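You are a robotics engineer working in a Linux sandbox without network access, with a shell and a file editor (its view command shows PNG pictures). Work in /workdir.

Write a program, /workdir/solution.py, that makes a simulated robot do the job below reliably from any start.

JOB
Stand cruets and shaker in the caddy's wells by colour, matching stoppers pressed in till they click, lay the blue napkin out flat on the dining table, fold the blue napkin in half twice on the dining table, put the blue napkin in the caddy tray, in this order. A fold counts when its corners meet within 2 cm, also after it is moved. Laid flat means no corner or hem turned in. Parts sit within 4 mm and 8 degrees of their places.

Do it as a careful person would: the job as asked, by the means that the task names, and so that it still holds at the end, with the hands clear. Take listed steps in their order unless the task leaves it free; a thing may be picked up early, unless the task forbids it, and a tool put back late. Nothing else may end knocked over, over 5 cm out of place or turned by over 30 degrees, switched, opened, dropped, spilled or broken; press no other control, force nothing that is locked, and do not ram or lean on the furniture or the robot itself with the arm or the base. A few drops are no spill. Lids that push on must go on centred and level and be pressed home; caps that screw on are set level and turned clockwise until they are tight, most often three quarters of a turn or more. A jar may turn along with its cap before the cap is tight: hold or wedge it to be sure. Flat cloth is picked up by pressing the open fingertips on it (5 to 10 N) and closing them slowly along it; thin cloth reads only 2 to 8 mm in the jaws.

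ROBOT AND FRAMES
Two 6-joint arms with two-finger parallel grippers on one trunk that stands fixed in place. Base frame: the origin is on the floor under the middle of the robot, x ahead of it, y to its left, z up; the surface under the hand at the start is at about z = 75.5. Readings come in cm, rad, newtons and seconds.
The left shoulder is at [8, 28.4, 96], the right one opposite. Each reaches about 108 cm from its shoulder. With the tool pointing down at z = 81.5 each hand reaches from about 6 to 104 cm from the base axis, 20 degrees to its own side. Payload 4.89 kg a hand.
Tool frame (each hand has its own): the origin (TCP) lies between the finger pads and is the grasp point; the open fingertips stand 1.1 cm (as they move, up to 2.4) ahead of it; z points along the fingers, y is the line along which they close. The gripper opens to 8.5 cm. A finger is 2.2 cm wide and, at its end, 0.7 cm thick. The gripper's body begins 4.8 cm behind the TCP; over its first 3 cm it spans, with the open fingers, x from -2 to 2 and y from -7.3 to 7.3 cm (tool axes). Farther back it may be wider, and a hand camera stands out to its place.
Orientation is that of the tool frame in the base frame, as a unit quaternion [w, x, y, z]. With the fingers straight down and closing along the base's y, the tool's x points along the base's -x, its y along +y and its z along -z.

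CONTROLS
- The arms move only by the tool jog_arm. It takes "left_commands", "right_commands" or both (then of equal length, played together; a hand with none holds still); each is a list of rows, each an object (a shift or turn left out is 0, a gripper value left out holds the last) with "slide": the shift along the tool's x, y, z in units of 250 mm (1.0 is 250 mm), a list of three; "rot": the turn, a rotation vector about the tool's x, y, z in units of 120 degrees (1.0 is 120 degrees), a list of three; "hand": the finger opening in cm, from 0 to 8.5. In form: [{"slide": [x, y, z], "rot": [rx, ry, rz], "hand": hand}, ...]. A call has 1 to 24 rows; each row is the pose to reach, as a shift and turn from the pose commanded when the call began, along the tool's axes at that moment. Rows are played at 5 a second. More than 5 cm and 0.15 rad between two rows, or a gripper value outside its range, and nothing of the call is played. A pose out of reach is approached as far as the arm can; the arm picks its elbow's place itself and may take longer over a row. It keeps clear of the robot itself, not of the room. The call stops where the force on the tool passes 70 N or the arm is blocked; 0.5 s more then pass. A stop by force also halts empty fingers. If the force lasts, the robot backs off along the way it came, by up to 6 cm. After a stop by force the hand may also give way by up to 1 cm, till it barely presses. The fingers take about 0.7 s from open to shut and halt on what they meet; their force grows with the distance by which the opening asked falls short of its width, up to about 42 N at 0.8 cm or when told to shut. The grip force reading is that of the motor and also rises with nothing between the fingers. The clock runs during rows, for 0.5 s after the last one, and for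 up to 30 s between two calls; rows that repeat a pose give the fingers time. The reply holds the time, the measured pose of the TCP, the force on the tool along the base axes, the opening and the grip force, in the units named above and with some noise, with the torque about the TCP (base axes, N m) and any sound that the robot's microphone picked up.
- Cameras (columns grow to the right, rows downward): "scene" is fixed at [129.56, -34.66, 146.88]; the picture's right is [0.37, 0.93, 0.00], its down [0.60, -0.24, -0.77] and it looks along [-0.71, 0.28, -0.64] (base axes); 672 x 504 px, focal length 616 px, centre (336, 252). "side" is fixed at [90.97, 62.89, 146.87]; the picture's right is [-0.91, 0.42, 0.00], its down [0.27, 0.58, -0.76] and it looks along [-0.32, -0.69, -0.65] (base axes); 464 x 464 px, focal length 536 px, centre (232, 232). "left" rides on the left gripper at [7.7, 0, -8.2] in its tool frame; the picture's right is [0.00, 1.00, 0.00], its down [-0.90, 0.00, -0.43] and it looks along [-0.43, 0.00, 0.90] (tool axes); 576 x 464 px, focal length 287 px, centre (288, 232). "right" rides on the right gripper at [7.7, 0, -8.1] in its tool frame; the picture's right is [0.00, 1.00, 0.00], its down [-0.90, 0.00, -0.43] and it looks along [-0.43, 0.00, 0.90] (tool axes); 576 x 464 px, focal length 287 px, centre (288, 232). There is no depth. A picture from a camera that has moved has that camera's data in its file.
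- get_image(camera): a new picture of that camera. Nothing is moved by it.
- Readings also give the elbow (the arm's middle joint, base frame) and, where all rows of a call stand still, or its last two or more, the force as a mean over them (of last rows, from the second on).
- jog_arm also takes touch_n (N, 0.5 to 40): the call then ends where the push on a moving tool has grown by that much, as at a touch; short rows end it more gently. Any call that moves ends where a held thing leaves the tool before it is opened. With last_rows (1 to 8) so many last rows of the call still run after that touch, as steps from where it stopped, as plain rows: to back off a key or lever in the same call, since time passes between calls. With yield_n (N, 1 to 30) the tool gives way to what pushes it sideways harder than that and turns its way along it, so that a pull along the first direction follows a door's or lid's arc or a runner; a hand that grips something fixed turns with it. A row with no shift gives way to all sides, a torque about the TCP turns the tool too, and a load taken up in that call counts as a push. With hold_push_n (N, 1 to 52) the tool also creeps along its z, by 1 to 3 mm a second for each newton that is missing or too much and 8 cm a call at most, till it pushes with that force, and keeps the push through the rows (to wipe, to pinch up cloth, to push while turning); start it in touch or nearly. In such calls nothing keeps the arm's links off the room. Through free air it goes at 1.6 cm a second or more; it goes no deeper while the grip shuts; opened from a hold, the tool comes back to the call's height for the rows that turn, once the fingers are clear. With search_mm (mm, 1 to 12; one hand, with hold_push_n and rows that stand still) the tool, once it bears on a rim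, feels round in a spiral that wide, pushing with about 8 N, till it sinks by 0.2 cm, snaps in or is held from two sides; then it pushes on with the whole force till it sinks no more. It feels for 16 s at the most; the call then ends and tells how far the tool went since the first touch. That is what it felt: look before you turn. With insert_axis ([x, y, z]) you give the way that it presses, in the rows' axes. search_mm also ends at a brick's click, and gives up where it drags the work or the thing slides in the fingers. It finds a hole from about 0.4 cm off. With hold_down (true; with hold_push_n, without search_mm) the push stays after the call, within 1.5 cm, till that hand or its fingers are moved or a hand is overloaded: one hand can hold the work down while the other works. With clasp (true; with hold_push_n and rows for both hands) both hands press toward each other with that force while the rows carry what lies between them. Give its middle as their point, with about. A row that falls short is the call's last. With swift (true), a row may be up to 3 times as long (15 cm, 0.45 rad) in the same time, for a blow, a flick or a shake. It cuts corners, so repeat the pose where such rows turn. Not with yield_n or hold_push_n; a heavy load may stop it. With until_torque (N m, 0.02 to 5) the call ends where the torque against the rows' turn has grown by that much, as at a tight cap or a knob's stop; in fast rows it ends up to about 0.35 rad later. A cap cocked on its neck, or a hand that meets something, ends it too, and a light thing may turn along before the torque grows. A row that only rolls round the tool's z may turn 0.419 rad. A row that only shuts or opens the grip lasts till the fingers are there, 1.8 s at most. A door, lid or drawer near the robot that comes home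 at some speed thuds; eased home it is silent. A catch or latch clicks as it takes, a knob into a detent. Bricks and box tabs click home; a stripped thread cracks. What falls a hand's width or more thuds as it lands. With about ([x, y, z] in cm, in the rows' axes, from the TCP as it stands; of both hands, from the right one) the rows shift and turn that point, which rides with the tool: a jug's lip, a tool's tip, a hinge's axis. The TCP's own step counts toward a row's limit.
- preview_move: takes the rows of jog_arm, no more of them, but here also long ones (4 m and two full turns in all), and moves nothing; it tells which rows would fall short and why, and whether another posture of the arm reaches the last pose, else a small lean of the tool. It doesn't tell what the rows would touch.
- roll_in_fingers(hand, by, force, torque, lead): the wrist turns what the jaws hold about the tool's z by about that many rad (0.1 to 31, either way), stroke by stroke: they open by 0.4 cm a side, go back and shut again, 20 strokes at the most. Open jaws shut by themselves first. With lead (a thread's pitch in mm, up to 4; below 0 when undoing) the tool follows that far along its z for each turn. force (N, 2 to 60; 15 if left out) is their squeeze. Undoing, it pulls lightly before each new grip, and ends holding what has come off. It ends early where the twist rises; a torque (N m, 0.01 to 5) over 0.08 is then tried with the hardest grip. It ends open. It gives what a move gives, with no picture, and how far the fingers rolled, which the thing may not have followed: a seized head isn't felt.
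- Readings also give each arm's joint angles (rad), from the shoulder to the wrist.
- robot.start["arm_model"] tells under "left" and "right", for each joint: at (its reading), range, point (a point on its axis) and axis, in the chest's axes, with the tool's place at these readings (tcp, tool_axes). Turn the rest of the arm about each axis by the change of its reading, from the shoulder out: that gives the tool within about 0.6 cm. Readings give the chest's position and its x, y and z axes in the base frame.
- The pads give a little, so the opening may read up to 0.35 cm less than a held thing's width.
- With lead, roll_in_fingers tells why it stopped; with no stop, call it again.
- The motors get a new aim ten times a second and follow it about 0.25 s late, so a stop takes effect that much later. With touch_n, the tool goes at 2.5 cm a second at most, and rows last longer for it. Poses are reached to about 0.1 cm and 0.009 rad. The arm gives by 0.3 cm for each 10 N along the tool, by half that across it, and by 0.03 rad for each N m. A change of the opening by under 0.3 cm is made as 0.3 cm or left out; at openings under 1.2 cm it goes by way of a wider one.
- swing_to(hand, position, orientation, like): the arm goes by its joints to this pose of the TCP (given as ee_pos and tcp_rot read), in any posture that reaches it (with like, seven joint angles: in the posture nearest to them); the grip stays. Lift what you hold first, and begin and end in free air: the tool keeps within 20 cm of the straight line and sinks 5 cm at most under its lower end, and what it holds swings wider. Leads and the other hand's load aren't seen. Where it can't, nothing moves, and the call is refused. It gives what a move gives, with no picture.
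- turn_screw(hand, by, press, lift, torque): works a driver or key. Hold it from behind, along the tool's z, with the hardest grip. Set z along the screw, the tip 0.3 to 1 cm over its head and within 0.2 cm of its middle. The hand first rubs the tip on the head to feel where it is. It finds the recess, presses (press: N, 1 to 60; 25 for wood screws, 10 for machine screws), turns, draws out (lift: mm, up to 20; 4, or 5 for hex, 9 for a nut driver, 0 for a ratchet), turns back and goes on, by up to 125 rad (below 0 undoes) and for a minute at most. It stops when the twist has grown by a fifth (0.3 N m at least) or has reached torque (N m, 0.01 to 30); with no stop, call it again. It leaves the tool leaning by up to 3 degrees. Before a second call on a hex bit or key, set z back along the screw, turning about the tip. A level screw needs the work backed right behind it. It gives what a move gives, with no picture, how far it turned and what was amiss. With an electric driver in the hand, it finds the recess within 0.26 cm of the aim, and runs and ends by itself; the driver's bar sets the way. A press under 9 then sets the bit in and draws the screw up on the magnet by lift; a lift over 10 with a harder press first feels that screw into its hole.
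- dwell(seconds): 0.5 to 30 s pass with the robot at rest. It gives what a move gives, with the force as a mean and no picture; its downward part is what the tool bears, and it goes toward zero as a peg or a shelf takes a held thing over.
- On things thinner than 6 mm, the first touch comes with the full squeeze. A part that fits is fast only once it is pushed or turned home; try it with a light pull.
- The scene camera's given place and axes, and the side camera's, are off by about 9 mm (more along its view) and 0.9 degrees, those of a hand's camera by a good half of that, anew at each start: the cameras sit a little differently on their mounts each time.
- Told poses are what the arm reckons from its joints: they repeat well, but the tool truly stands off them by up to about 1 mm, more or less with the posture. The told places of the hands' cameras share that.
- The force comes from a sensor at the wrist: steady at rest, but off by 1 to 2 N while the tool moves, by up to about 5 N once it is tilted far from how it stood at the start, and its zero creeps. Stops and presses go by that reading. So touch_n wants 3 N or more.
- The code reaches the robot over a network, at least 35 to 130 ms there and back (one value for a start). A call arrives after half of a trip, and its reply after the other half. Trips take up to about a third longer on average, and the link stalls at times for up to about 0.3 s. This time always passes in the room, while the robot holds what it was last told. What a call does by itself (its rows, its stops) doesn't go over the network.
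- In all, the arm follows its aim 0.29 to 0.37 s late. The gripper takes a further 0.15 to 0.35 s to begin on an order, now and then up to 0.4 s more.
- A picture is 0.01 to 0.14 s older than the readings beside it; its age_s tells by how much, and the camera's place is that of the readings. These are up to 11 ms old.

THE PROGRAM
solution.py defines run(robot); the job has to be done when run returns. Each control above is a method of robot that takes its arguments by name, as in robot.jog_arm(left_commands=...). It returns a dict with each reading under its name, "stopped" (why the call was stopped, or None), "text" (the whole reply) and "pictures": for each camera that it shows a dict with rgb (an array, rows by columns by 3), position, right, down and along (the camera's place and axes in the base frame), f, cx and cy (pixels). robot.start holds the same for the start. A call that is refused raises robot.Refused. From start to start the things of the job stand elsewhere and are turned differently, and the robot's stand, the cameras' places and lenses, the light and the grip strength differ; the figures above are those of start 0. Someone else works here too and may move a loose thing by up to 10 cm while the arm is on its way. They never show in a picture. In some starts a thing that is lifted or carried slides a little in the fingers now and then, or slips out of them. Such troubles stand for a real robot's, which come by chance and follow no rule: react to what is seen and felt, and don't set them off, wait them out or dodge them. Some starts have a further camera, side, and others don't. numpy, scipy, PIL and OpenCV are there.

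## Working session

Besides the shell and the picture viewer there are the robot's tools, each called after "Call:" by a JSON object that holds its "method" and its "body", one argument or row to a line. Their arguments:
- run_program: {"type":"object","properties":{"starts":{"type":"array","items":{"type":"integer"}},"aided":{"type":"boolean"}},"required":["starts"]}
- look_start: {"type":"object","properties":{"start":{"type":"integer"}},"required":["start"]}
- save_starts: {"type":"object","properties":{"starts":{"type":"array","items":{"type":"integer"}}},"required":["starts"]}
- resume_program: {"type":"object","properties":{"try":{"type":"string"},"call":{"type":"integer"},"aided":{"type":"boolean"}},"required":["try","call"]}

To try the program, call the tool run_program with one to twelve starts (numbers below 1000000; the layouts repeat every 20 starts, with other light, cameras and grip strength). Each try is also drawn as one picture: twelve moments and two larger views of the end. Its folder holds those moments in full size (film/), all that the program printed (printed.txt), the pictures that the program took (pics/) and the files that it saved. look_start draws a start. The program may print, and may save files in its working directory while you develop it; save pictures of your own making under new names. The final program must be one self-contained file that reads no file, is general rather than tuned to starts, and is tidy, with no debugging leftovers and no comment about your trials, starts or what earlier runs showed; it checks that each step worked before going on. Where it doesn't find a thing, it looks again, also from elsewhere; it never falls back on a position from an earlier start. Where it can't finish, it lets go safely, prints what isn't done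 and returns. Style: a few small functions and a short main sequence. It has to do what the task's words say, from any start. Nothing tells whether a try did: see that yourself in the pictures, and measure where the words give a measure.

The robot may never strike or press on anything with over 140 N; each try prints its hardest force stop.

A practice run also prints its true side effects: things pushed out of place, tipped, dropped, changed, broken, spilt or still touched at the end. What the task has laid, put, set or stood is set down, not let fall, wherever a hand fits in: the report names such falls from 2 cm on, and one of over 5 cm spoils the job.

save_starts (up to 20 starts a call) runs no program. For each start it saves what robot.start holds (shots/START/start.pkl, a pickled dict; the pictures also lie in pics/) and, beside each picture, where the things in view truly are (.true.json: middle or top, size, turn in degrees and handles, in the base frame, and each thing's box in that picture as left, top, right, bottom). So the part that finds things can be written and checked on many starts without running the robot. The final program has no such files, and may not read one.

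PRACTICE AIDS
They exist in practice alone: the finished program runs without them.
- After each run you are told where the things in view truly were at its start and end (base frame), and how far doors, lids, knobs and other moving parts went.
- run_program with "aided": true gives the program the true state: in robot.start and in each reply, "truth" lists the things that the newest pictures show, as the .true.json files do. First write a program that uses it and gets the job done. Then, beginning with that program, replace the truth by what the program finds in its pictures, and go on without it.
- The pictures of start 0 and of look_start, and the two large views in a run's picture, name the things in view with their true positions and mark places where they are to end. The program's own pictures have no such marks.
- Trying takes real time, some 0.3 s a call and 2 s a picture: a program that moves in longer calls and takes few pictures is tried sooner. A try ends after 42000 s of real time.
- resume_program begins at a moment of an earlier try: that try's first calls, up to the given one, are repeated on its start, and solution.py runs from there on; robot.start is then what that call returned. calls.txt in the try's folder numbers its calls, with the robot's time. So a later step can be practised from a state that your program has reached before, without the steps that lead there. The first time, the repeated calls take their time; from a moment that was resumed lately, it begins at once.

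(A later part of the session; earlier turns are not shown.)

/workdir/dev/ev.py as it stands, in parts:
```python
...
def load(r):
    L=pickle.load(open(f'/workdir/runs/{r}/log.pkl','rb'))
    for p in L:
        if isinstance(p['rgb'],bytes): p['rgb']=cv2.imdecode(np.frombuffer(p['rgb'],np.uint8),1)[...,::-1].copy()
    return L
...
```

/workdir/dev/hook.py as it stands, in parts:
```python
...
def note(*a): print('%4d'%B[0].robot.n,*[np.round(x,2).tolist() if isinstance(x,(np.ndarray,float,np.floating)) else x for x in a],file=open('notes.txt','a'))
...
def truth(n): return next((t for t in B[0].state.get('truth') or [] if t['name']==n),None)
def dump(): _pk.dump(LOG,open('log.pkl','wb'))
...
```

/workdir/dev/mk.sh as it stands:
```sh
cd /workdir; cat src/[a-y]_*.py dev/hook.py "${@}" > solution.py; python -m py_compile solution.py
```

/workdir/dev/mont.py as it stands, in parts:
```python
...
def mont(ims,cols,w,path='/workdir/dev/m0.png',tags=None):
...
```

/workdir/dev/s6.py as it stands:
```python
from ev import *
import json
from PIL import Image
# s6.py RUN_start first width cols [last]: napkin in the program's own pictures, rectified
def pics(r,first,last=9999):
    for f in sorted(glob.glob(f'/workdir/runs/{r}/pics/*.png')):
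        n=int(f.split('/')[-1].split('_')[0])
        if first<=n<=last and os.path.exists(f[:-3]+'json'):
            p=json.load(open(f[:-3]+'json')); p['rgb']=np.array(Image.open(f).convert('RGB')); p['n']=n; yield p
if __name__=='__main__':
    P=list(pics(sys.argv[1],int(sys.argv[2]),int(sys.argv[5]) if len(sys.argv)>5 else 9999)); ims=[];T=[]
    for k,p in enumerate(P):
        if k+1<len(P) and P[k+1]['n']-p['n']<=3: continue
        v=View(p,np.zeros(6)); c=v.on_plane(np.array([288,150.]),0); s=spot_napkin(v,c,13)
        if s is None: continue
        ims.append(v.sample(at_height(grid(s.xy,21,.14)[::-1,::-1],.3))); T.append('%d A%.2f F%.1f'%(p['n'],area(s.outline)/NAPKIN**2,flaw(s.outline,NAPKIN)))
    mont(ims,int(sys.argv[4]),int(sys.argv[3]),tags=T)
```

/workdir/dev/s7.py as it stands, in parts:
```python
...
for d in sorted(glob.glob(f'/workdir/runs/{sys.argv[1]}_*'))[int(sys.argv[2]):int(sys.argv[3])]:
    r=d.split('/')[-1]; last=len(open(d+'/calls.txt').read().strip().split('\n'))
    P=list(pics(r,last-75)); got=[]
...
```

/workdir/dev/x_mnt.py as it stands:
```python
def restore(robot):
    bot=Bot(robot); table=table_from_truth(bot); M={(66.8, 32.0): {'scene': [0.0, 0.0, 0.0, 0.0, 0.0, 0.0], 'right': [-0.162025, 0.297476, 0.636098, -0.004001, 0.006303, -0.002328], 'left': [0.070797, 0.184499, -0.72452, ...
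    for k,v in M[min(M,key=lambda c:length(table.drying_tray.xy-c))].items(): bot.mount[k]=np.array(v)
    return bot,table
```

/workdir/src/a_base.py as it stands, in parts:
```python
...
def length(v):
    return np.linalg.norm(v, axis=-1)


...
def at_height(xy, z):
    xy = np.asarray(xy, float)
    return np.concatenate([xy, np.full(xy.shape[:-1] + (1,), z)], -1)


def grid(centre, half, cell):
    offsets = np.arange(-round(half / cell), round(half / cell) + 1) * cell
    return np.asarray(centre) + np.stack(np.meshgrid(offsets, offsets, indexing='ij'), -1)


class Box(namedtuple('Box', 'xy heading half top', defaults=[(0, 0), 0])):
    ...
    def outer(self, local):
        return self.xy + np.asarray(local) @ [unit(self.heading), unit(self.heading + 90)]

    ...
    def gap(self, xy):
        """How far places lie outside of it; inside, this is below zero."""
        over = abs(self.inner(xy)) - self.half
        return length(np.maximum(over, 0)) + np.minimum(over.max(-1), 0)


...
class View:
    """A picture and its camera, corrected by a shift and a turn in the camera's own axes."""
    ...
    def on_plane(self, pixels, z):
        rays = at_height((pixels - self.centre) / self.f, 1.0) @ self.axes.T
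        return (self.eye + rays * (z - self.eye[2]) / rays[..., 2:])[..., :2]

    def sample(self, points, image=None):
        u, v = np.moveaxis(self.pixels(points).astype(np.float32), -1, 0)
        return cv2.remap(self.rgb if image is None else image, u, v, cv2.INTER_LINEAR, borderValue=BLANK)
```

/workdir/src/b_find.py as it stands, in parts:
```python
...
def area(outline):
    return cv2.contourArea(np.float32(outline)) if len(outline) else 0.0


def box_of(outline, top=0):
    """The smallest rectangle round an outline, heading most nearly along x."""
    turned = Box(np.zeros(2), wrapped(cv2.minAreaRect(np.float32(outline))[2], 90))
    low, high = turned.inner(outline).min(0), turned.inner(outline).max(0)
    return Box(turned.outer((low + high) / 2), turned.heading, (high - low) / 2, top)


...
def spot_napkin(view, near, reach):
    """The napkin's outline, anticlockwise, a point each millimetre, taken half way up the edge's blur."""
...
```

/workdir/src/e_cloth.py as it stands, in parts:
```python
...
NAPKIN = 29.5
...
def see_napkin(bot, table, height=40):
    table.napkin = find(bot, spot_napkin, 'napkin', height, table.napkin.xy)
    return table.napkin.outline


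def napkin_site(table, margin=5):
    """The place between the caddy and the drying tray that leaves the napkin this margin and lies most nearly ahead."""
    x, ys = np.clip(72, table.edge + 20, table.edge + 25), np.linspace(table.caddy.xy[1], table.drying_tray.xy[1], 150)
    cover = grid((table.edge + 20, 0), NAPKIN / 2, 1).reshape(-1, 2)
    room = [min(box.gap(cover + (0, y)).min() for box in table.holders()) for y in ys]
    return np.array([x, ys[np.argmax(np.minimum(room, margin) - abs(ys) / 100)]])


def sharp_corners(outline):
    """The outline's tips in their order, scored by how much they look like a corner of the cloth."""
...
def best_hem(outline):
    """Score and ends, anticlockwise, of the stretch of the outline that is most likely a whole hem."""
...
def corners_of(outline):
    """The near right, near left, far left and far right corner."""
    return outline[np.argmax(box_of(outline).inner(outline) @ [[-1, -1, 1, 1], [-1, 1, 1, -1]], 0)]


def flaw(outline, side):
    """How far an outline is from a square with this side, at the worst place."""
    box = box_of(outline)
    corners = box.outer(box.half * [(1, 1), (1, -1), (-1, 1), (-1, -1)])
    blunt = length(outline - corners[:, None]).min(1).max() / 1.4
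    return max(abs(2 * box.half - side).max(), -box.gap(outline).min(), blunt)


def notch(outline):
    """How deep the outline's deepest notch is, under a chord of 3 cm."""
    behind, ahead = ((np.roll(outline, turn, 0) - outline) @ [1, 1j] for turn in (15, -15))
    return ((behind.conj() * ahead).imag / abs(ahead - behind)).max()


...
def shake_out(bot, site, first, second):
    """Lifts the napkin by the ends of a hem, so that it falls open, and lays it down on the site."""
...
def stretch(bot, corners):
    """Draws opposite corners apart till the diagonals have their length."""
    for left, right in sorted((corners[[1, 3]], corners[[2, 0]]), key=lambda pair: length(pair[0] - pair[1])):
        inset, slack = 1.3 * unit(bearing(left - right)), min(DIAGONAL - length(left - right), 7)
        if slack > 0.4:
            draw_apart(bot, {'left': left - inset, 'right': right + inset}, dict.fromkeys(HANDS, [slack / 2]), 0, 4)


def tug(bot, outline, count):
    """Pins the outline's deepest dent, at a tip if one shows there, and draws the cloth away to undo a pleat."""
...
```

View /workdir/dev/m1.png

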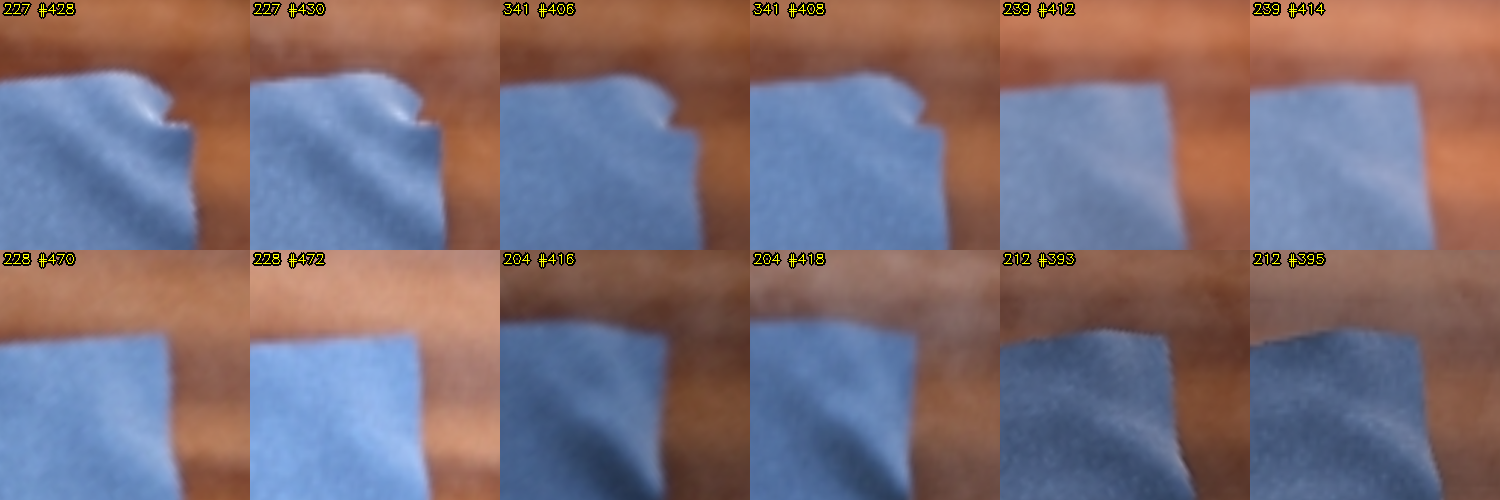

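View /workdir/dev/m0.png

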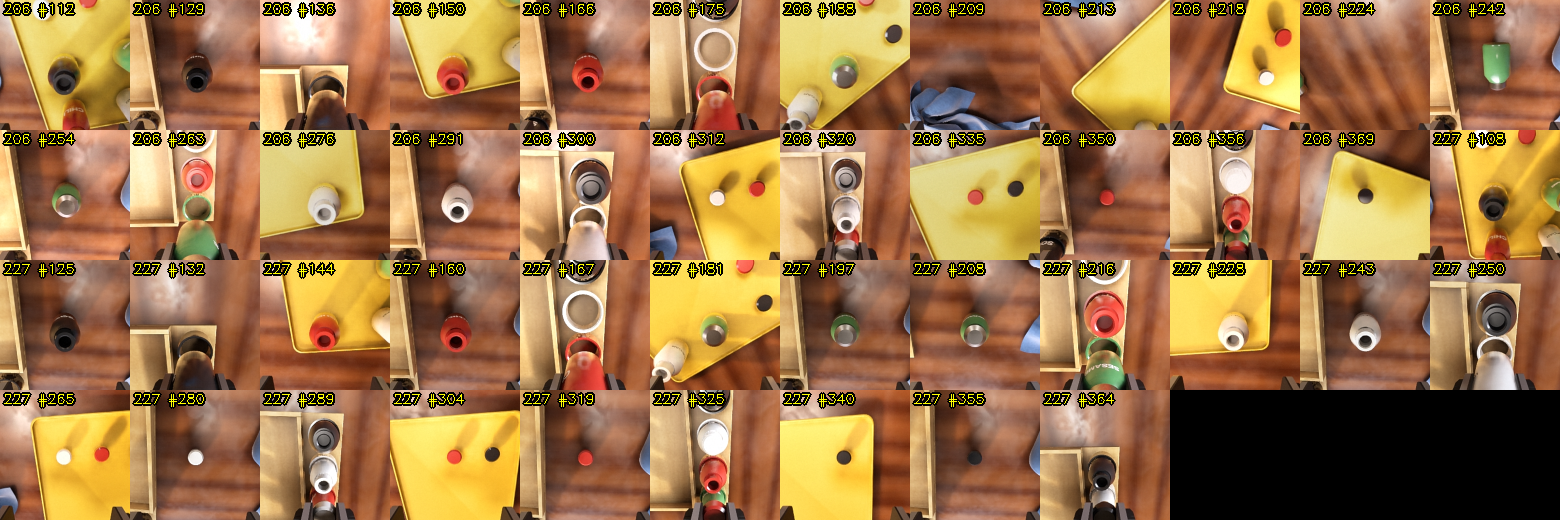

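```bash
cd /workdir/dev; cat > s11.py <<'EOF'
from s6 import *
# s11.py RUN_start,.. : every look at the spread napkin: whole, and its four corners close up
rows=[]
for r in sys.argv[1].split(','):
    P=list(pics(r,280))
    for k,p in enumerate(P):
        if k+1<len(P) and P[k+1]['n']-p['n']<=3: continue
        v=View(p,np.zeros(6))
        if not 37<v.eye[2]<43: continue
        c=v.on_plane(np.array([288,150.]),0); s=spot_napkin(v,c,13)
        if s is None or area(s.outline)<0.6*NAPKIN**2: continue
        o=s.outline; K=corners_of(o)
        im=[v.sample(at_height(grid(s.xy,20,.2)[::-1,::-1],.3))]+[v.sample(at_height(grid(q+0.06*(s.xy-q),4,.04)[::-1,::-1],.3)) for q in K]
        rows.append((im,'%s #%d A%.2f'%(r[-3:],p['n'],area(o)/NAPKIN**2),'F%.2f N%.2f'%(flaw(o,NAPKIN),2*notch(o))))
ims=[];T=[]
for im,a,b in rows: ims+=im; T+=[a,b,'','','']
mont(ims,10,int(sys.argv[2]) if len(sys.argv)>2 else 150,tags=T)
EOF
python s11.py 079_start227,079_start341,079_start228
```

```text
(no output)
```

View /workdir/dev/m0.png

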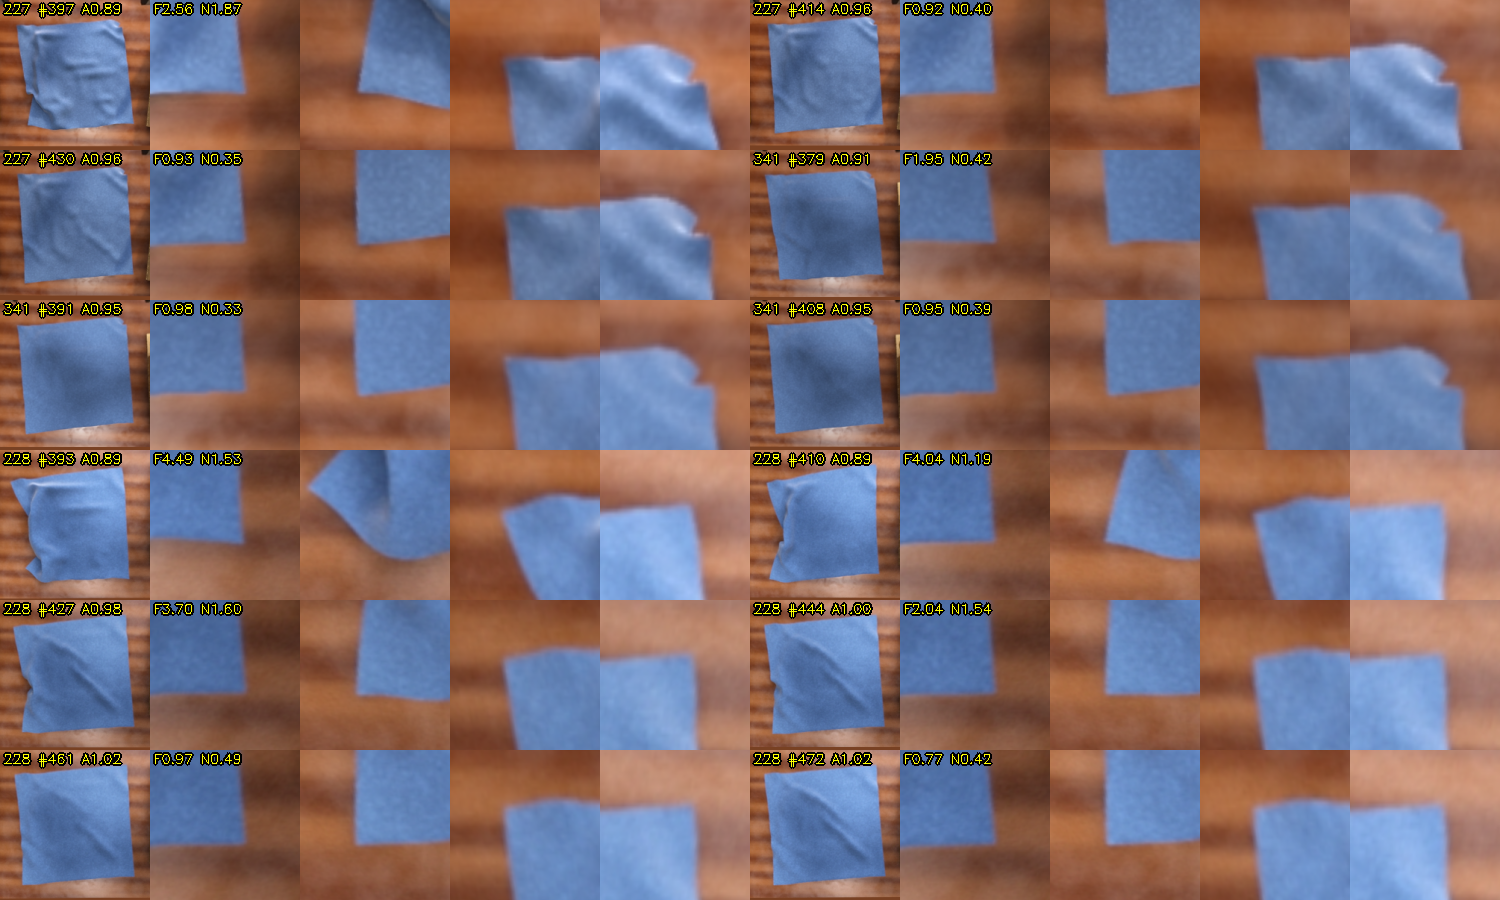

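```bash
cd /workdir/dev; cat > s12.py <<'EOF'
from s6 import *
import pickle
# s12.py PATTERN : the last look at the flat napkin of each try, four corners close up, with measures
def measures(o):
    box=box_of(o); C=box.outer(box.half*[(-1,-1),(-1,1),(1,1),(1,-1)])
    return length(o-C[:,None]).min(1), abs(2*box.half-NAPKIN).max(), -box.gap(o).min(), notch(o)
def last_flat(d):
    r=d.split('/')[-1]; last=len(open(d+'/calls.txt').read().strip().split('\n')); got=[]
    for p in pics(r,last-75):
        v=View(p,np.zeros(6))
        if not 37<v.eye[2]<43: continue
        s=spot_napkin(v,v.on_plane(np.array([288,150.]),0),13)
        if s is not None and area(s.outline)>0.9*NAPKIN**2: got.append((p['n'],v,s))
    return r,got[-1]
if __name__=='__main__':
    ims=[];T=[];keep={}
    for d in sorted(glob.glob('/workdir/runs/'+sys.argv[1]+'_*')):
        r,(n,v,s)=last_flat(d); o=s.outline; b,size,dent,nt=measures(o); keep[r]=o
        print(r,n,'blunt',b.round(2),'size %.2f dent %.2f notch %.2f'%(size,dent,nt))
        for q,x in zip(corners_of(o),b):
            ims.append(v.sample(at_height(grid(q+0.05*(s.xy-q),3,.05)[::-1,::-1],.3))); T.append('%s %.2f'%(r[-3:],x))
    pickle.dump(keep,open('flat_%s.pkl'%sys.argv[1].replace('[','').replace(']',''),'wb'))
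    mont(ims,12,125,tags=T)
EOF
python s12.py '07[89]'; cat x_w.py x_141.py | head -60; cat hook.py | head -80
```

```text
078_start200 374 blunt [0.23 0.47 0.36 0.41] size 0.35 dent 0.64 notch 0.17
078_start201 401 blunt [0.31 0.51 0.34 0.75] size 0.38 dent 0.58 notch 0.14
078_start203 409 blunt [0.39 0.27 0.21 0.74] size 0.07 dent 0.62 notch 0.15
078_start204 418 blunt [0.75 0.3  0.33 0.7 ] size 0.29 dent 0.74 notch 0.15
078_start206 435 blunt [0.18 0.63 0.24 0.66] size 0.36 dent 0.61 notch 0.17
078_start209 383 blunt [0.42 0.27 0.32 1.05] size 1.08 dent 0.75 notch 0.34
078_start211 397 blunt [0.21 0.59 0.15 0.81] size 1.66 dent 0.63 notch 0.15
078_start212 395 blunt [0.53 0.17 0.43 0.81] size 0.08 dent 0.60 notch 0.22
078_start214 411 blunt [0.33 0.29 0.39 0.81] size 0.13 dent 0.58 notch 0.29
078_start215 381 blunt [0.17 0.49 0.43 0.79] size 0.43 dent 0.61 notch 0.15
078_start217 391 blunt [0.38 0.17 0.21 0.74] size 0.13 dent 0.53 notch 0.17
078_start218 404 blunt [0.18 0.59 0.37 0.52] size 0.82 dent 0.61 notch 0.20
079_start222 418 blunt [0.13 0.6  0.12 0.73] size 0.08 dent 0.67 notch 0.11
079_start225 367 blunt [0.35 0.39 0.15 0.93] size 0.19 dent 0.70 notch 0.18
079_start227 430 blunt [0.66 0.18 0.4  1.3 ] size 0.17 dent 0.90 notch 0.18
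079_start228 472 blunt [0.34 0.39 0.47 0.4 ] size 0.77 dent 0.75 notch 0.21
079_start230 378 blunt [0.46 0.23 0.71 0.79] size 0.36 dent 0.65 notch 0.22
079_start233 432 blunt [0.71 0.25 0.47 0.38] size 1.05 dent 0.79 notch 0.14
079_start236 358 blunt [0.25 0.34 0.36 0.71] size 0.38 dent 0.60 notch 0.15
079_start239 414 blunt [0.35 0.37 0.31 0.66] size 0.55 dent 0.61 notch 0.12
079_start341 408 blunt [0.65 0.2  0.22 1.33] size 0.16 dent 0.93 notch 0.20
079_start449 357 blunt [0.43 0.3  0.33 0.61] size 0.05 dent 0.69 notch 0.37
079_start563 396 blunt [0.46 0.21 0.89 0.71] size 1.00 dent 0.65 notch 0.18
079_start677 446 blunt [0.21 0.73 0.48 0.5 ] size 0.94 dent 0.79 notch 0.20
def run(robot):
    bot,table=restore(robot); sh=BOTTLES[3]
    try:
        bring_home(bot,table,sh,True); note('waiting',sh in table.loose)
        bring_home(bot,table,BOTTLES[2],True)
        s=locate(bot,table,sh,table.loose.pop(sh).xy); shift(bot,table,hand_for(s.xy),sh,s)
        s=locate(bot,table,sh,free_spot(table)); park(bot,'left'); note('at',s.xy,s.tilt,s.heading)
        pick(bot,table,'right',sh,s,s.heading,0.3)
        wall=table.caddy.outer((-2,10.8))
        carry(bot,table,'right',[wall+(0,5.5)],table.caddy.heading,0.3,4.8); set_down(bot,'right',sh)
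        bot.go('right',Aim(wall+(0,10),grip=SHUT),Aim(z=1)); bot.go('right',Aim(wall+(0,4.7)),step=0.2); bot.go('right',Aim(wall+(0,6)),Aim(z=13))
        table.note(sh,Sighting(1,wall+(0,2),90,0)); note('WALL',wall)
        bring_home(bot,table,sh,False)
    except Trouble: pass
    finally: dump()
def restore(robot):
    bot=Bot(robot); bot.mount['right']=np.array([-0.162025, 0.297476, 0.636098, -0.004001, 0.006303, -0.002328]); bot.mount['left']=np.array([0.070797, 0.184499, -0.72452, -0.000449, 0.0041, -0.004239])
    table=Table(Box(np.array([63.2,-32.3]),3,TRAY_HALF+WALL,RIM),Box(np.array([66.8,32.]),-4,np.array([12.5,10]),1.1),Cloth(np.array([49.,0]),np.array([[42,-15.],[42,15],[56,15],[56,-15]])))
    table.edge=42.44; TB[0]=table
    return bot,table


import pickle as _pk, functools as _ft
LOG=[]; TAG=['']; B=[None]
def note(*a): print('%4d'%B[0].robot.n,*[np.round(x,2).tolist() if isinstance(x,(np.ndarray,float,np.floating)) else x for x in a],file=open('notes.txt','a'))
class Count:
    def __init__(s,r): s.r=r; s.n=0
    def __getattr__(s,k):
        a=getattr(s.r,k)
        if k in('start','Refused'): return a
        def f(**o):
            s.n+=1; rep=a(**o)
            if rep.get('stopped') and 'changed' not in rep['stopped'] and 'it sank' not in rep['stopped']: note('STOP',rep['stopped'][:90],rep['left_ee_pos'],rep['right_ee_pos'])
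            if rep.get('heard'): note('HEARD',rep['heard'])
            return rep
        return f
_init=Bot.__init__
def _i(self,r): _init(self,Count(r)); B[0]=self
Bot.__init__=_i
_view=Bot.view
def _logview(self,camera):
    v=_view(self,camera); p=dict(v.picture,cam=camera,tag=TAG[0],truth=self.state.get('truth'),mount=self.mount[camera].copy(),t=self.state['t'],n=self.robot.n)
    if camera in HANDS: p['posture']=self.posture(camera); p['w']=self.opening(camera)
    p['rgb']=cv2.imencode('.jpg',p['rgb'][...,::-1],[cv2.IMWRITE_JPEG_QUALITY,96,cv2.IMWRITE_JPEG_SAMPLING_FACTOR,cv2.IMWRITE_JPEG_SAMPLING_FACTOR_444])[1].tobytes()
    LOG.append(p); return v
Bot.view=_logview
def pic(cam,tag): t=TAG[0]; TAG[0]=tag; v=B[0].view(cam); TAG[0]=t; return v
def truth(n): return next((t for t in B[0].state.get('truth') or [] if t['name']==n),None)
def dump(): _pk.dump(LOG,open('log.pkl','wb'))
def wrap(name,before=None,after=None,tag=None):
    f=globals()[name]
    def g(*a,**k):
        t=TAG[0]
        if tag: TAG[0]=tag(*a,**k) if callable(tag) else tag
        try:
            if before: before(*a,**k)
            r=f(*a,**k)
            if after: after(r,*a,**k)
            return r
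        finally: TAG[0]=t
    globals()[name]=g
_ti=Trouble.__init__
def _t(self,m): _ti(self,m); note('TROUBLE',m[:110])
Trouble.__init__=_t
def gaps(tag):
    t=truth('blue napkin')
    if not t: return
    K=np.array(t['own_corners']); D=length(K[:,None]-K)
    if np.sort(D.ravel())[7]>12: return note('  ',tag,'open',t['lies_open'],'diag',D[0,2],D[1,3])
    if D.max()>20:
        K=K[np.argsort(K[:,1])]; return note('  ',tag,'R',K[:2].ravel()-np.tile([TB[0].edge,0,75.5],2),'L',K[2:].ravel()-np.tile([TB[0].edge,0,75.5],2))
    note('  ',tag,'MAX %.1f'%D.max(),(K-K.mean(0)).round(1)[:,:2].tolist(),'x',K[:,0].mean()-TB[0].edge,'top',t['top_z'])
def err(name,xy):
    t=truth(name); return None if t is None else (np.round(xy-t['centre'][:2],2).tolist(),t['tilt'])
TB=[None]
wrap('survey',tag='survey',after=lambda r,b:(TB.__setitem__(0,r),note('survey t',b.state['t'],'edge',r.edge,r.caddy.xy,float(r.caddy.heading),r.drying_tray.xy,2*r.drying_tray.half,''.join(sorted(r.wells,key=lambda k:r.wells[k][1])))))
wrap('fit_mount',after=lambda r,*a:note('mount',r[0][:3],r[1]))
wrap('locate',tag=lambda b,t,p,*a:'loc '+p.name)
wrap('advance',tag=lambda b,t,h,p,s:'adv '+p.name,before=lambda b,t,h,p,s:note(p.name,h,'%.2f'%s.score,s.xy,s.tilt,s.heading,err(p.name,s.xy)))
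wrap('lower_into',after=lambda r,b,xy,z,m:note('   in',r,b.height('right')-z,b.place('right')-xy,b.heard))
wrap('press_home',after=lambda r,b:note('   press',b.heard))
wrap('see_napkin',tag=lambda b,t,h=40:'flat' if h==40 else 'quarter',after=lambda o,b,t,h=40:(note('nap t',round(b.state['t']),'area',area(o)/NAPKIN**2,'flaw',flaw(o,NAPKIN if h==40 else NAPKIN/2+.4),2*box_of(o).half,box_of(o).xy),gaps('true')))
wrap('gather',after=lambda r,b,q:note('   gather',[(h[0],x.xy.round().tolist(),b.opening(h)) for h,x in q.items()]))
wrap('scoop',before=lambda b,h,e,y,layers:gaps('pre'),after=lambda r,b,h,e,y,layers:(pic(h,'scoop'),note('   scoop',b.opening(h),b.force(h)),gaps('post')))
wrap('tug',before=lambda b,o,c:note('   TUG',c))
wrap('feel_seat',after=lambda r,b,t,p:note('   FEEL',p.name,p in t.seated))
wrap('unravel',tag='kite',before=lambda b,t:note('UNRAVEL',hands_on_cloth(b)))
wrap('shake_out',before=lambda b,s,p,q:note('   shake %.2f %.2f'%(p.score,q.score),length(p.xy-q.xy),[round(float(length(np.array(truth('blue napkin')['own_corners'])[:,:2]-c.xy).min()),1) for c in (p,q)] if truth('blue napkin') else ''))
wrap('hang_taut',after=lambda r,*a:(note('   taut',r),pic('scene','taut')))
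def _cerr(r,b,t,**k):
    c=truth('caddy tray')
    if c and length(t.caddy.xy-c['top'][:2])>.8: note('   caddy off',t.caddy.xy-c['top'][:2])
wrap('follow_caddy',after=_cerr)
wrap('fold_once',tag='strip'); wrap('stow',tag='stow')
_run=run
def run(robot):
    try: _run(robot)
    finally: dump()
```

View /workdir/dev/m0.png

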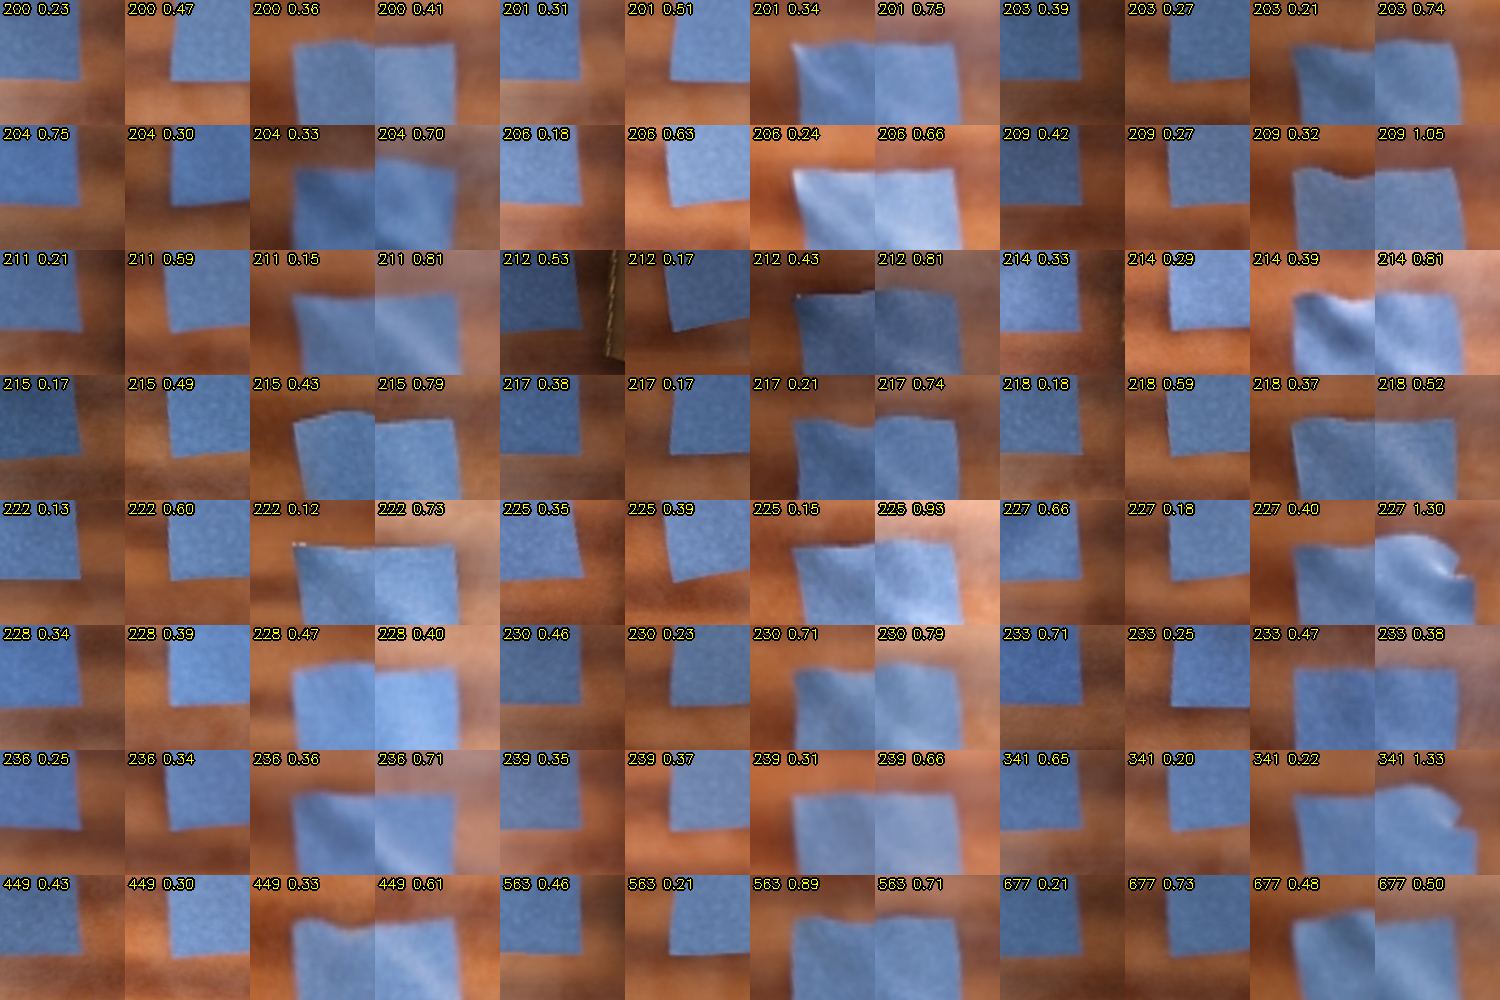

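```bash
cd /workdir/dev; cat mounts2.py; echo ----; cat mounts3.py; echo ----; cat ev.py | head -30; echo ----; cat ed.py; cat > t23.py <<'EOF'
from ev import *
import pickle
F=pickle.load(open('flat_0789.pkl','rb'))
for r,o in F.items():
    S=sharp_corners(o); out=[]
    for q in corners_of(o):
        near=[c for c in S if length(c.xy-q)<2.5]
        k=np.argmin(length(o-q)); A=[]
        for reach in (10,20,30):
            a,b=((np.roll(o,t,0)-o)@[1,1j] for t in (-reach,reach)); w=np.angle(b/a,deg=True)%360
            A.append(int(w[(k+np.arange(-8,9))%len(o)].min()))
        out.append('%.2f/%d %s'%(max([c.score for c in near],default=0),len(near),A))
    print(r[-3:],' | '.join(out))
EOF
python t23.py; sed -n '335,385p' ../runs/079_start227/calls.txt | tr '\n' ';'; echo; sed -n '317,365p' ../runs/079_start341/calls.txt | tr '\n' ';'
```

```text
from ev import *
M={}
for r in sys.argv[1:]:
    L=load(r); m={p['cam']:p['mount'].round(6).tolist() for p in L}; t=tr(next(p for p in L if tr(p,'yellow drying tray')),'yellow drying tray')
    M[tuple(t['centre'][:2])]=m
open('x_mnt.py','w').write(f'''def restore(robot):
    bot=Bot(robot); table=table_from_truth(bot); M={M}
    for k,v in M[min(M,key=lambda c:length(table.drying_tray.xy-c))].items(): bot.mount[k]=np.array(v)
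    return bot,table
''')
print(list(M))
----
# mounts3.py RUN_start:x:y:yaw:dx:dy ... : right camera mount refitted from a clean run's pictures
from s6 import *
M={}
for it in sys.argv[1:]:
    r,x,y,yaw,dx,dy=it.split(':'); names=sorted(f.split('/')[-1][:-4] for f in glob.glob(f'/workdir/runs/{r}/pics/*.png'))
    ns=[int(b[:3]) for a,b in zip(names,names[1:]) if a.endswith('left') and b.endswith('right') and int(b[:3])-int(a[:3])==1][:4]
    P=[next(pics(r,n,n)) for n in ns]
    m,a=fit_mount(P,[(w,RIM,RING) for w in Box(np.array([float(x),float(y)]),float(yaw)+90).outer(WELLS)]); print(r,ns,m.round(3),a)
    M[(float(dx),float(dy))]={'right':m.round(6).tolist()}
open('x_mnt.py','w').write(f'''def restore(robot):
    bot=Bot(robot); table=table_from_truth(bot); M={M}
    for k,v in M[min(M,key=lambda c:length(table.drying_tray.xy-c))].items(): bot.mount[k]=np.array(v)
    return bot,table
''')
----
import sys,pickle,glob,time; sys.path.insert(0,'/workdir/dev')
from mont import *
import os
for f in sorted(glob.glob('/workdir/src/[a-y]_*.py')): exec(compile(open(f).read(),f,'exec'))
cv2.setNumThreads(1)
PARTS={p.name:p for p in BOTTLES+STOPPERS}
def mkview(p,mount=None):
    v=View(p,p.get('mount',np.zeros(6)) if mount is None else mount)
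    if 'posture' in p: v.hide_fingers(p['posture'][:3],tool_rotation(p['posture'][3],p['posture'][4:]),p['w'])
    return v
def load(r):
    L=pickle.load(open(f'/workdir/runs/{r}/log.pkl','rb'))
    for p in L:
        if isinstance(p['rgb'],bytes): p['rgb']=cv2.imdecode(np.frombuffer(p['rgb'],np.uint8),1)[...,::-1].copy()
    return L
def runs(r): return sorted((f.split('/')[-2] for x in r.split(',') for f in glob.glob(f'/workdir/runs/{x}*/log.pkl')),key=lambda f:int(f.split('start')[1]))
def tr(p,n): return next((t for t in p['truth'] or [] if t['name']==n),None)
def crop(v,xy,z,s=None,shape=None,half=6):
    G=at_height(grid(xy,half,half/60),z); im=v.sample(G).copy()
    if s is not None:
        sh,_=draw(v,shape,at_height(s.xy,z),s.tilt,s.heading,G,half/60)
        e=(cv2.dilate(sh,np.ones((2,2)))!=cv2.erode(sh,np.ones((2,2)))); im[e]=im[e]//2+[0,127,127]
    return im
----
import re
def sub(f,a,b,n=1):
    f='/workdir/'+f; s=open(f).read(); assert s.count(a)>=1,(f,a); open(f,'w').write(s.replace(a,b) if n==0 else s.replace(a,b,n))
def fn(f,name,new):
    """replace top-level function"""
    f='/workdir/'+f; s=open(f).read(); m=re.search(r'^def %s\(.*?(?=\n\n\n|\Z)'%name,s,re.S|re.M); assert m,name
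    t=s[:m.start()]+new.strip('\n')+s[m.end():] if new else s[:m.start()]+s[m.end()+3:]
    open(f,'w').write(t.rstrip('\n')+'\n')
200 1.04/1 [96, 91, 90] | 1.05/1 [104, 91, 89] | 0.99/1 [110, 102, 95] | 1.03/1 [107, 97, 93]
201 1.03/1 [98, 94, 92] | 1.04/1 [101, 92, 91] | 1.02/1 [92, 93, 93] | 0.92/1 [110, 103, 100]
203 1.04/1 [95, 92, 91] | 1.04/1 [106, 96, 91] | 1.04/1 [103, 87, 84] | 0.68/1 [121, 111, 104]
204 1.05/1 [97, 92, 90] | 1.05/1 [101, 90, 88] | 0.99/1 [110, 98, 96] | 0.88/1 [112, 104, 102]
206 1.05/1 [96, 92, 88] | 1.03/1 [105, 97, 93] | 1.03/1 [106, 87, 83] | 0.96/1 [106, 101, 98]
209 1.04/1 [95, 92, 91] | 1.03/1 [100, 95, 93] | 1.04/1 [110, 89, 84] | 0.88/1 [112, 103, 102]
211 1.05/1 [94, 89, 87] | 1.01/1 [105, 97, 94] | 1.03/1 [95, 83, 82] | 0.98/1 [111, 98, 97]
212 1.04/1 [93, 91, 90] | 1.05/1 [101, 91, 89] | 1.05/1 [99, 90, 89] | 0.58/1 [124, 111, 106]
214 1.03/1 [98, 97, 92] | 1.03/1 [104, 95, 93] | 1.04/1 [110, 96, 90] | 0.65/1 [121, 109, 106]
215 1.04/1 [99, 92, 90] | 1.01/1 [102, 95, 95] | 1.01/1 [111, 102, 94] | 0.99/1 [108, 102, 96]
217 1.04/1 [100, 92, 90] | 1.05/1 [101, 90, 88] | 1.05/1 [102, 88, 85] | 0.80/1 [117, 109, 103]
218 1.05/1 [92, 91, 88] | 1.02/1 [102, 95, 93] | 0.96/1 [117, 99, 90] | 1.03/1 [105, 94, 93]
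222 1.05/1 [94, 91, 89] | 1.03/1 [100, 96, 93] | 1.04/1 [93, 87, 84] | 0.98/1 [105, 98, 97]
225 1.05/1 [96, 89, 88] | 1.04/1 [100, 94, 91] | 1.05/1 [98, 88, 86] | 0.77/1 [117, 110, 105]
227 1.04/1 [100, 92, 92] | 1.05/1 [101, 94, 89] | 1.05/1 [102, 94, 89] | 0.14/2 [133, 130, 126]
228 1.03/1 [98, 94, 92] | 1.03/1 [104, 95, 93] | 0.86/1 [117, 106, 99] | 0.98/1 [112, 101, 97]
230 1.02/1 [104, 97, 93] | 1.05/1 [104, 93, 88] | 1.04/1 [108, 93, 91] | 0.57/1 [123, 115, 108]
233 1.03/1 [104, 95, 92] | 1.04/1 [99, 94, 90] | 1.01/1 [105, 96, 94] | 0.98/1 [113, 102, 97]
236 1.05/1 [89, 86, 87] | 1.02/1 [100, 94, 94] | 0.94/1 [117, 99, 91] | 1.03/1 [105, 94, 93]
239 1.03/1 [106, 94, 92] | 1.04/1 [104, 95, 90] | 1.01/1 [111, 100, 95] | 0.88/1 [114, 107, 102]
341 1.03/1 [100, 93, 92] | 1.04/1 [104, 95, 91] | 1.04/1 [98, 88, 84] | 0.08/1 [135, 127, 126]
449 1.04/1 [100, 92, 91] | 1.01/1 [103, 97, 94] | 0.99/1 [112, 89, 84] | 1.00/1 [108, 97, 95]
563 1.04/1 [100, 95, 91] | 1.05/1 [104, 92, 88] | 0.84/1 [120, 99, 92] | 0.71/1 [121, 109, 102]
677 1.03/1 [98, 96, 92] | 1.03/1 [104, 96, 92] | 0.97/1 [111, 101, 98] | 1.01/1 [104, 98, 95]
335 791.5 s jog_arm;336 795.7 s jog_arm;337 796.8 s dwell;338 799.8 s jog_arm;339 800.9 s dwell;340 802.5 s jog_arm;341 808.0 s jog_arm;342 808.9 s jog_arm;343 811.8 s jog_arm;344 813.8 s jog_arm;345 814.7 s jog_arm;346 818.9 s jog_arm;347 823.2 s jog_arm;348 823.2 s get_image;349 826.0 s jog_arm;350 826.0 s get_image;351 831.0 s jog_arm;352 834.4 s jog_arm;353 837.9 s jog_arm;354 840.1 s jog_arm;355 841.4 s jog_arm;356 845.7 s jog_arm;357 849.1 s jog_arm;358 852.5 s jog_arm;359 853.8 s jog_arm;360 855.0 s jog_arm;361 856.3 s jog_arm;362 859.5 s jog_arm;363 864.0 s jog_arm;364 864.0 s get_image;365 866.7 s jog_arm;366 866.8 s get_image;367 871.5 s jog_arm;368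 875.0 s jog_arm;369 878.5 s jog_arm;370 879.9 s jog_arm;371 881.2 s jog_arm;372 885.5 s jog_arm;373 888.9 s jog_arm;374 892.3 s jog_arm;375 893.8 s jog_arm;376 895.0 s jog_arm;377 896.3 s jog_arm;378 899.8 s jog_arm;379 904.2 s jog_arm;380 904.3 s get_image;381 907.0 s jog_arm;382 907.1 s get_image;383 911.9 s jog_arm;384 915.3 s jog_arm;385 919.0 s jog_arm;
317 736.3 s jog_arm;318 740.5 s jog_arm;319 741.7 s dwell;320 744.8 s jog_arm;321 746.0 s dwell;322 747.8 s jog_arm;323 753.4 s jog_arm;324 754.4 s jog_arm;325 757.4 s jog_arm;326 759.5 s jog_arm;327 760.5 s jog_arm;328 764.9 s jog_arm;329 769.3 s jog_arm;330 769.4 s get_image;331 772.6 s jog_arm;332 772.7 s get_image;333 777.4 s jog_arm;334 781.0 s jog_arm;335 784.5 s jog_arm;336 786.9 s jog_arm;337 788.3 s jog_arm;338 789.7 s jog_arm;339 792.7 s jog_arm;340 795.8 s jog_arm;341 795.9 s get_image;342 799.0 s jog_arm;343 799.1 s get_image;344 804.0 s jog_arm;345 807.5 s jog_arm;346 811.1 s jog_arm;347 812.7 s jog_arm;348 814.1 s jog_arm;349 818.5 s jog_arm;350 822.1 s jog_arm;351 825.6 s jog_arm;352 827.2 s jog_arm;353 828.6 s jog_arm;354 830.0 s jog_arm;355 833.3 s jog_arm;356 838.0 s jog_arm;357 838.1 s get_image;358 841.2 s jog_arm;359 841.3 s get_image;360 846.5 s jog_arm;361 850.2 s jog_arm;362 853.9 s jog_arm;363 862.5 s jog_arm;364 866.9 s jog_arm;365 868.9 s jog_arm;
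```

```bash
cd /workdir/dev; grep -ln "def table_from_truth" *.py; grep -n -A14 "def table_from_truth" x_res.py; python mounts3.py 079_start227:66.7:-31.9:-91:70.7:31.2 079_start341:63.1:-32.3:-87:66.8:32.0; cat x_mnt.py; cat x_res.py | head -40
```

```text
x_res.py
1:def table_from_truth(bot):
2-    T={}
3-    for c in ('scene','right'): pic(c,'s'); T.update({t['name']:t for t in bot.state['truth']})
4-    c,y=T['caddy tray'],T['yellow drying tray']
5-    table=Table(Box(np.array(c['top'][:2]),c['yaw']+90,TRAY_HALF+WALL,RIM),Box(np.array(y['centre'][:2]),y['yaw']+90,np.array([12.5,10]),1.1),Cloth(np.array(T['blue napkin']['centre'][:2]),None))
6-    table.edge=T['dining table']['top'][0]-42.57; TB[0]=table
7-    return table
079_start227 [80, 83, 86, 90] [ 0.05   0.277 -0.455  0.003  0.002 -0.004] 1.0
079_start341 [75, 78, 81, 85] [ 0.511 -0.251 -0.75  -0.004  0.002 -0.003] 1.0
def restore(robot):
    bot=Bot(robot); table=table_from_truth(bot); M={(70.7, 31.2): {'right': [0.049554, 0.276966, -0.455456, 0.003484, 0.001615, -0.003871]}, (66.8, 32.0): {'right': [0.510942, -0.251229, -0.750351, -0.004256, 0.002146, -0.002633]}}
    for k,v in M[min(M,key=lambda c:length(table.drying_tray.xy-c))].items(): bot.mount[k]=np.array(v)
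    return bot,table
def table_from_truth(bot):
    T={}
    for c in ('scene','right'): pic(c,'s'); T.update({t['name']:t for t in bot.state['truth']})
    c,y=T['caddy tray'],T['yellow drying tray']
    table=Table(Box(np.array(c['top'][:2]),c['yaw']+90,TRAY_HALF+WALL,RIM),Box(np.array(y['centre'][:2]),y['yaw']+90,np.array([12.5,10]),1.1),Cloth(np.array(T['blue napkin']['centre'][:2]),None))
    table.edge=T['dining table']['top'][0]-42.57; TB[0]=table
    return table
```

```bash
cd /workdir/dev; cat > x_tuck.py <<'EOF'
def state(bot,table,tag):
    o=see_napkin(bot,table); S=sharp_corners(o)
    note('==',tag,'scores',[round(float(max([c.score for c in S if length(c.xy-q)<2.5],default=0)),2) for q in corners_of(o)],'seen',corners_of(o).round(1).tolist(),'true',truth('blue napkin')['own_corners'])
    return o
def run(robot):
    bot,table=restore(robot)
    try:
        o=state(bot,table,'start'); stretch(bot,corners_of(o)); o=state(bot,table,'stretched')
        for k in range(3):
            tug(bot,o,k); o=state(bot,table,'tug%d'%k); stretch(bot,corners_of(o)); o=state(bot,table,'stretched')
            if sum(c.score>0.3 for c in sharp_corners(o))>=4: break
        else:
            shake_out(bot,napkin_site(table),*best_hem(o)[1:]); o=state(bot,table,'shaken'); stretch(bot,corners_of(o)); o=state(bot,table,'stretched')
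    except Trouble: pass
    finally: dump()
EOF
sh mk.sh dev/x_res.py dev/x_mnt.py dev/x_tuck.py
```

```text
(no output)
```

Call:
{"method": "resume_program", "body": {
  "try": "079_start227",
  "call": 350,
  "aided": true
}}

```text
start 227: the program ran to its end; ended at 946 s after 49 calls; force stops 0; side effects: none; picture: runs/080_start227/film.png
truly, at the start (base frame, cm): table caddy middle [69.8, -31.9, 77.0], turned -91.0 degrees; soy cruet middle [71.5, 26.7, 80.0], turned -86.0 degrees; vinegar cruet middle [78.4, 36.2, 80.0], turned -86.0 degrees; chili cruet middle [79.0, 27.2, 80.0], turned -86.0 degrees; sesame shaker middle [70.9, 35.7, 79.2], turned -86.0 degrees; black stopper middle [63.3, 36.2, 77.0], turned -86.0 degrees; white stopper middle [64.1, 25.2, 77.0], turned -86.0 degrees; red stopper middle [63.7, 30.7, 77.0], turned -86.0 degrees; blue napkin middle [71.5, 2.1, 77.4], its own corners [[62.6, -4.1, 75.7], [65.0, 4.9, 75.6], [69.3, 16.3, 77.3], [82.2, -3.7, 75.6]], 33% lying open; dining table top [90.0, 0.0, 75.5], turned 90.0 degrees; caddy tray top [66.7, -31.9, 76.1], turned -91.0 degrees; yellow drying tray middle [70.7, 31.2, 76.0], turned -86.0 degrees
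truly, at the end (base frame, cm): table caddy middle [70.2, -31.3, 77.0], turned -96.0 degrees; soy cruet middle [81.2, -24.6, 80.1], turned -91.0 degrees; vinegar cruet middle [80.7, -29.8, 80.1], turned -89.0 degrees; chili cruet middle [80.2, -35.0, 80.1], turned -97.0 degrees; sesame shaker middle [79.6, -40.1, 79.3], turned -173.0 degrees; black stopper middle [81.2, -24.6, 84.3], turned -92.0 degrees; white stopper middle [80.7, -29.8, 84.3], turned -92.0 degrees; red stopper middle [80.2, -35.0, 84.3], turned -105.0 degrees; blue napkin middle [73.8, 0.8, 75.6], its own corners [[60.0, -14.9, 75.6], [57.9, 14.5, 75.8], [87.5, 16.4, 76.0], [89.0, -13.1, 75.9]], 98% lying open; dining table top [90.0, 0.0, 75.5], turned 90.0 degrees; caddy tray top [67.2, -31.0, 76.1], turned -96.0 degrees; yellow drying tray middle [70.7, 31.2, 76.0], turned -86.0 degrees
```

Call:
{"method": "resume_program", "body": {
  "try": "079_start341",
  "call": 332,
  "aided": true
}}

```text
start 341: the program ran to its end; ended at 863 s after 39 calls; force stops 0; side effects: none; picture: runs/081_start341/film.png
truly, at the start (base frame, cm): table caddy middle [66.2, -32.2, 77.0], turned -87.0 degrees; soy cruet middle [66.9, 27.5, 80.0], turned -94.0 degrees; vinegar cruet middle [75.1, 35.9, 80.0], turned -94.0 degrees; chili cruet middle [74.4, 26.9, 80.0], turned -94.0 degrees; sesame shaker middle [67.6, 36.5, 79.2], turned -94.0 degrees; black stopper middle [60.2, 38.0, 77.0], turned -94.0 degrees; white stopper middle [59.4, 27.0, 77.0], turned -94.0 degrees; red stopper middle [59.8, 32.5, 77.0], turned -94.0 degrees; blue napkin middle [66.5, 2.1, 77.4], its own corners [[57.6, -4.1, 75.7], [60.0, 4.9, 75.6], [64.3, 16.3, 77.3], [77.2, -3.7, 75.6]],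 33% lying open; dining table top [85.0, 0.0, 75.5], turned 90.0 degrees; caddy tray top [63.1, -32.3, 76.1], turned -87.0 degrees; yellow drying tray middle [66.8, 32.0, 76.0], turned -94.0 degrees
truly, at the end (base frame, cm): table caddy middle [66.2, -32.1, 77.0], turned -87.0 degrees; soy cruet middle [76.0, -23.8, 80.1], turned -97.0 degrees; vinegar cruet middle [76.2, -29.0, 80.1], turned -97.0 degrees; chili cruet middle [76.5, -34.2, 80.1], turned -92.0 degrees; sesame shaker middle [76.8, -39.4, 79.3], turned -92.0 degrees; black stopper middle [76.0, -23.8, 84.3], turned -101.0 degrees; white stopper middle [76.2, -29.0, 84.3], turned -91.0 degrees; red stopper middle [76.5, -34.2, 84.3], turned -89.0 degrees; blue napkin middle [68.1, -0.9, 75.6], its own corners [[54.5, -16.8, 75.6], [52.0, 12.6, 75.8], [81.1, 14.6, 76.9], [83.4, -14.6, 75.9]], 97% lying open; dining table top [85.0, 0.0, 75.5], turned 90.0 degrees; caddy tray top [63.1, -32.3, 76.1], turned -87.0 degrees; yellow drying tray middle [66.8, 32.0, 76.0], turned -94.0 degrees
```

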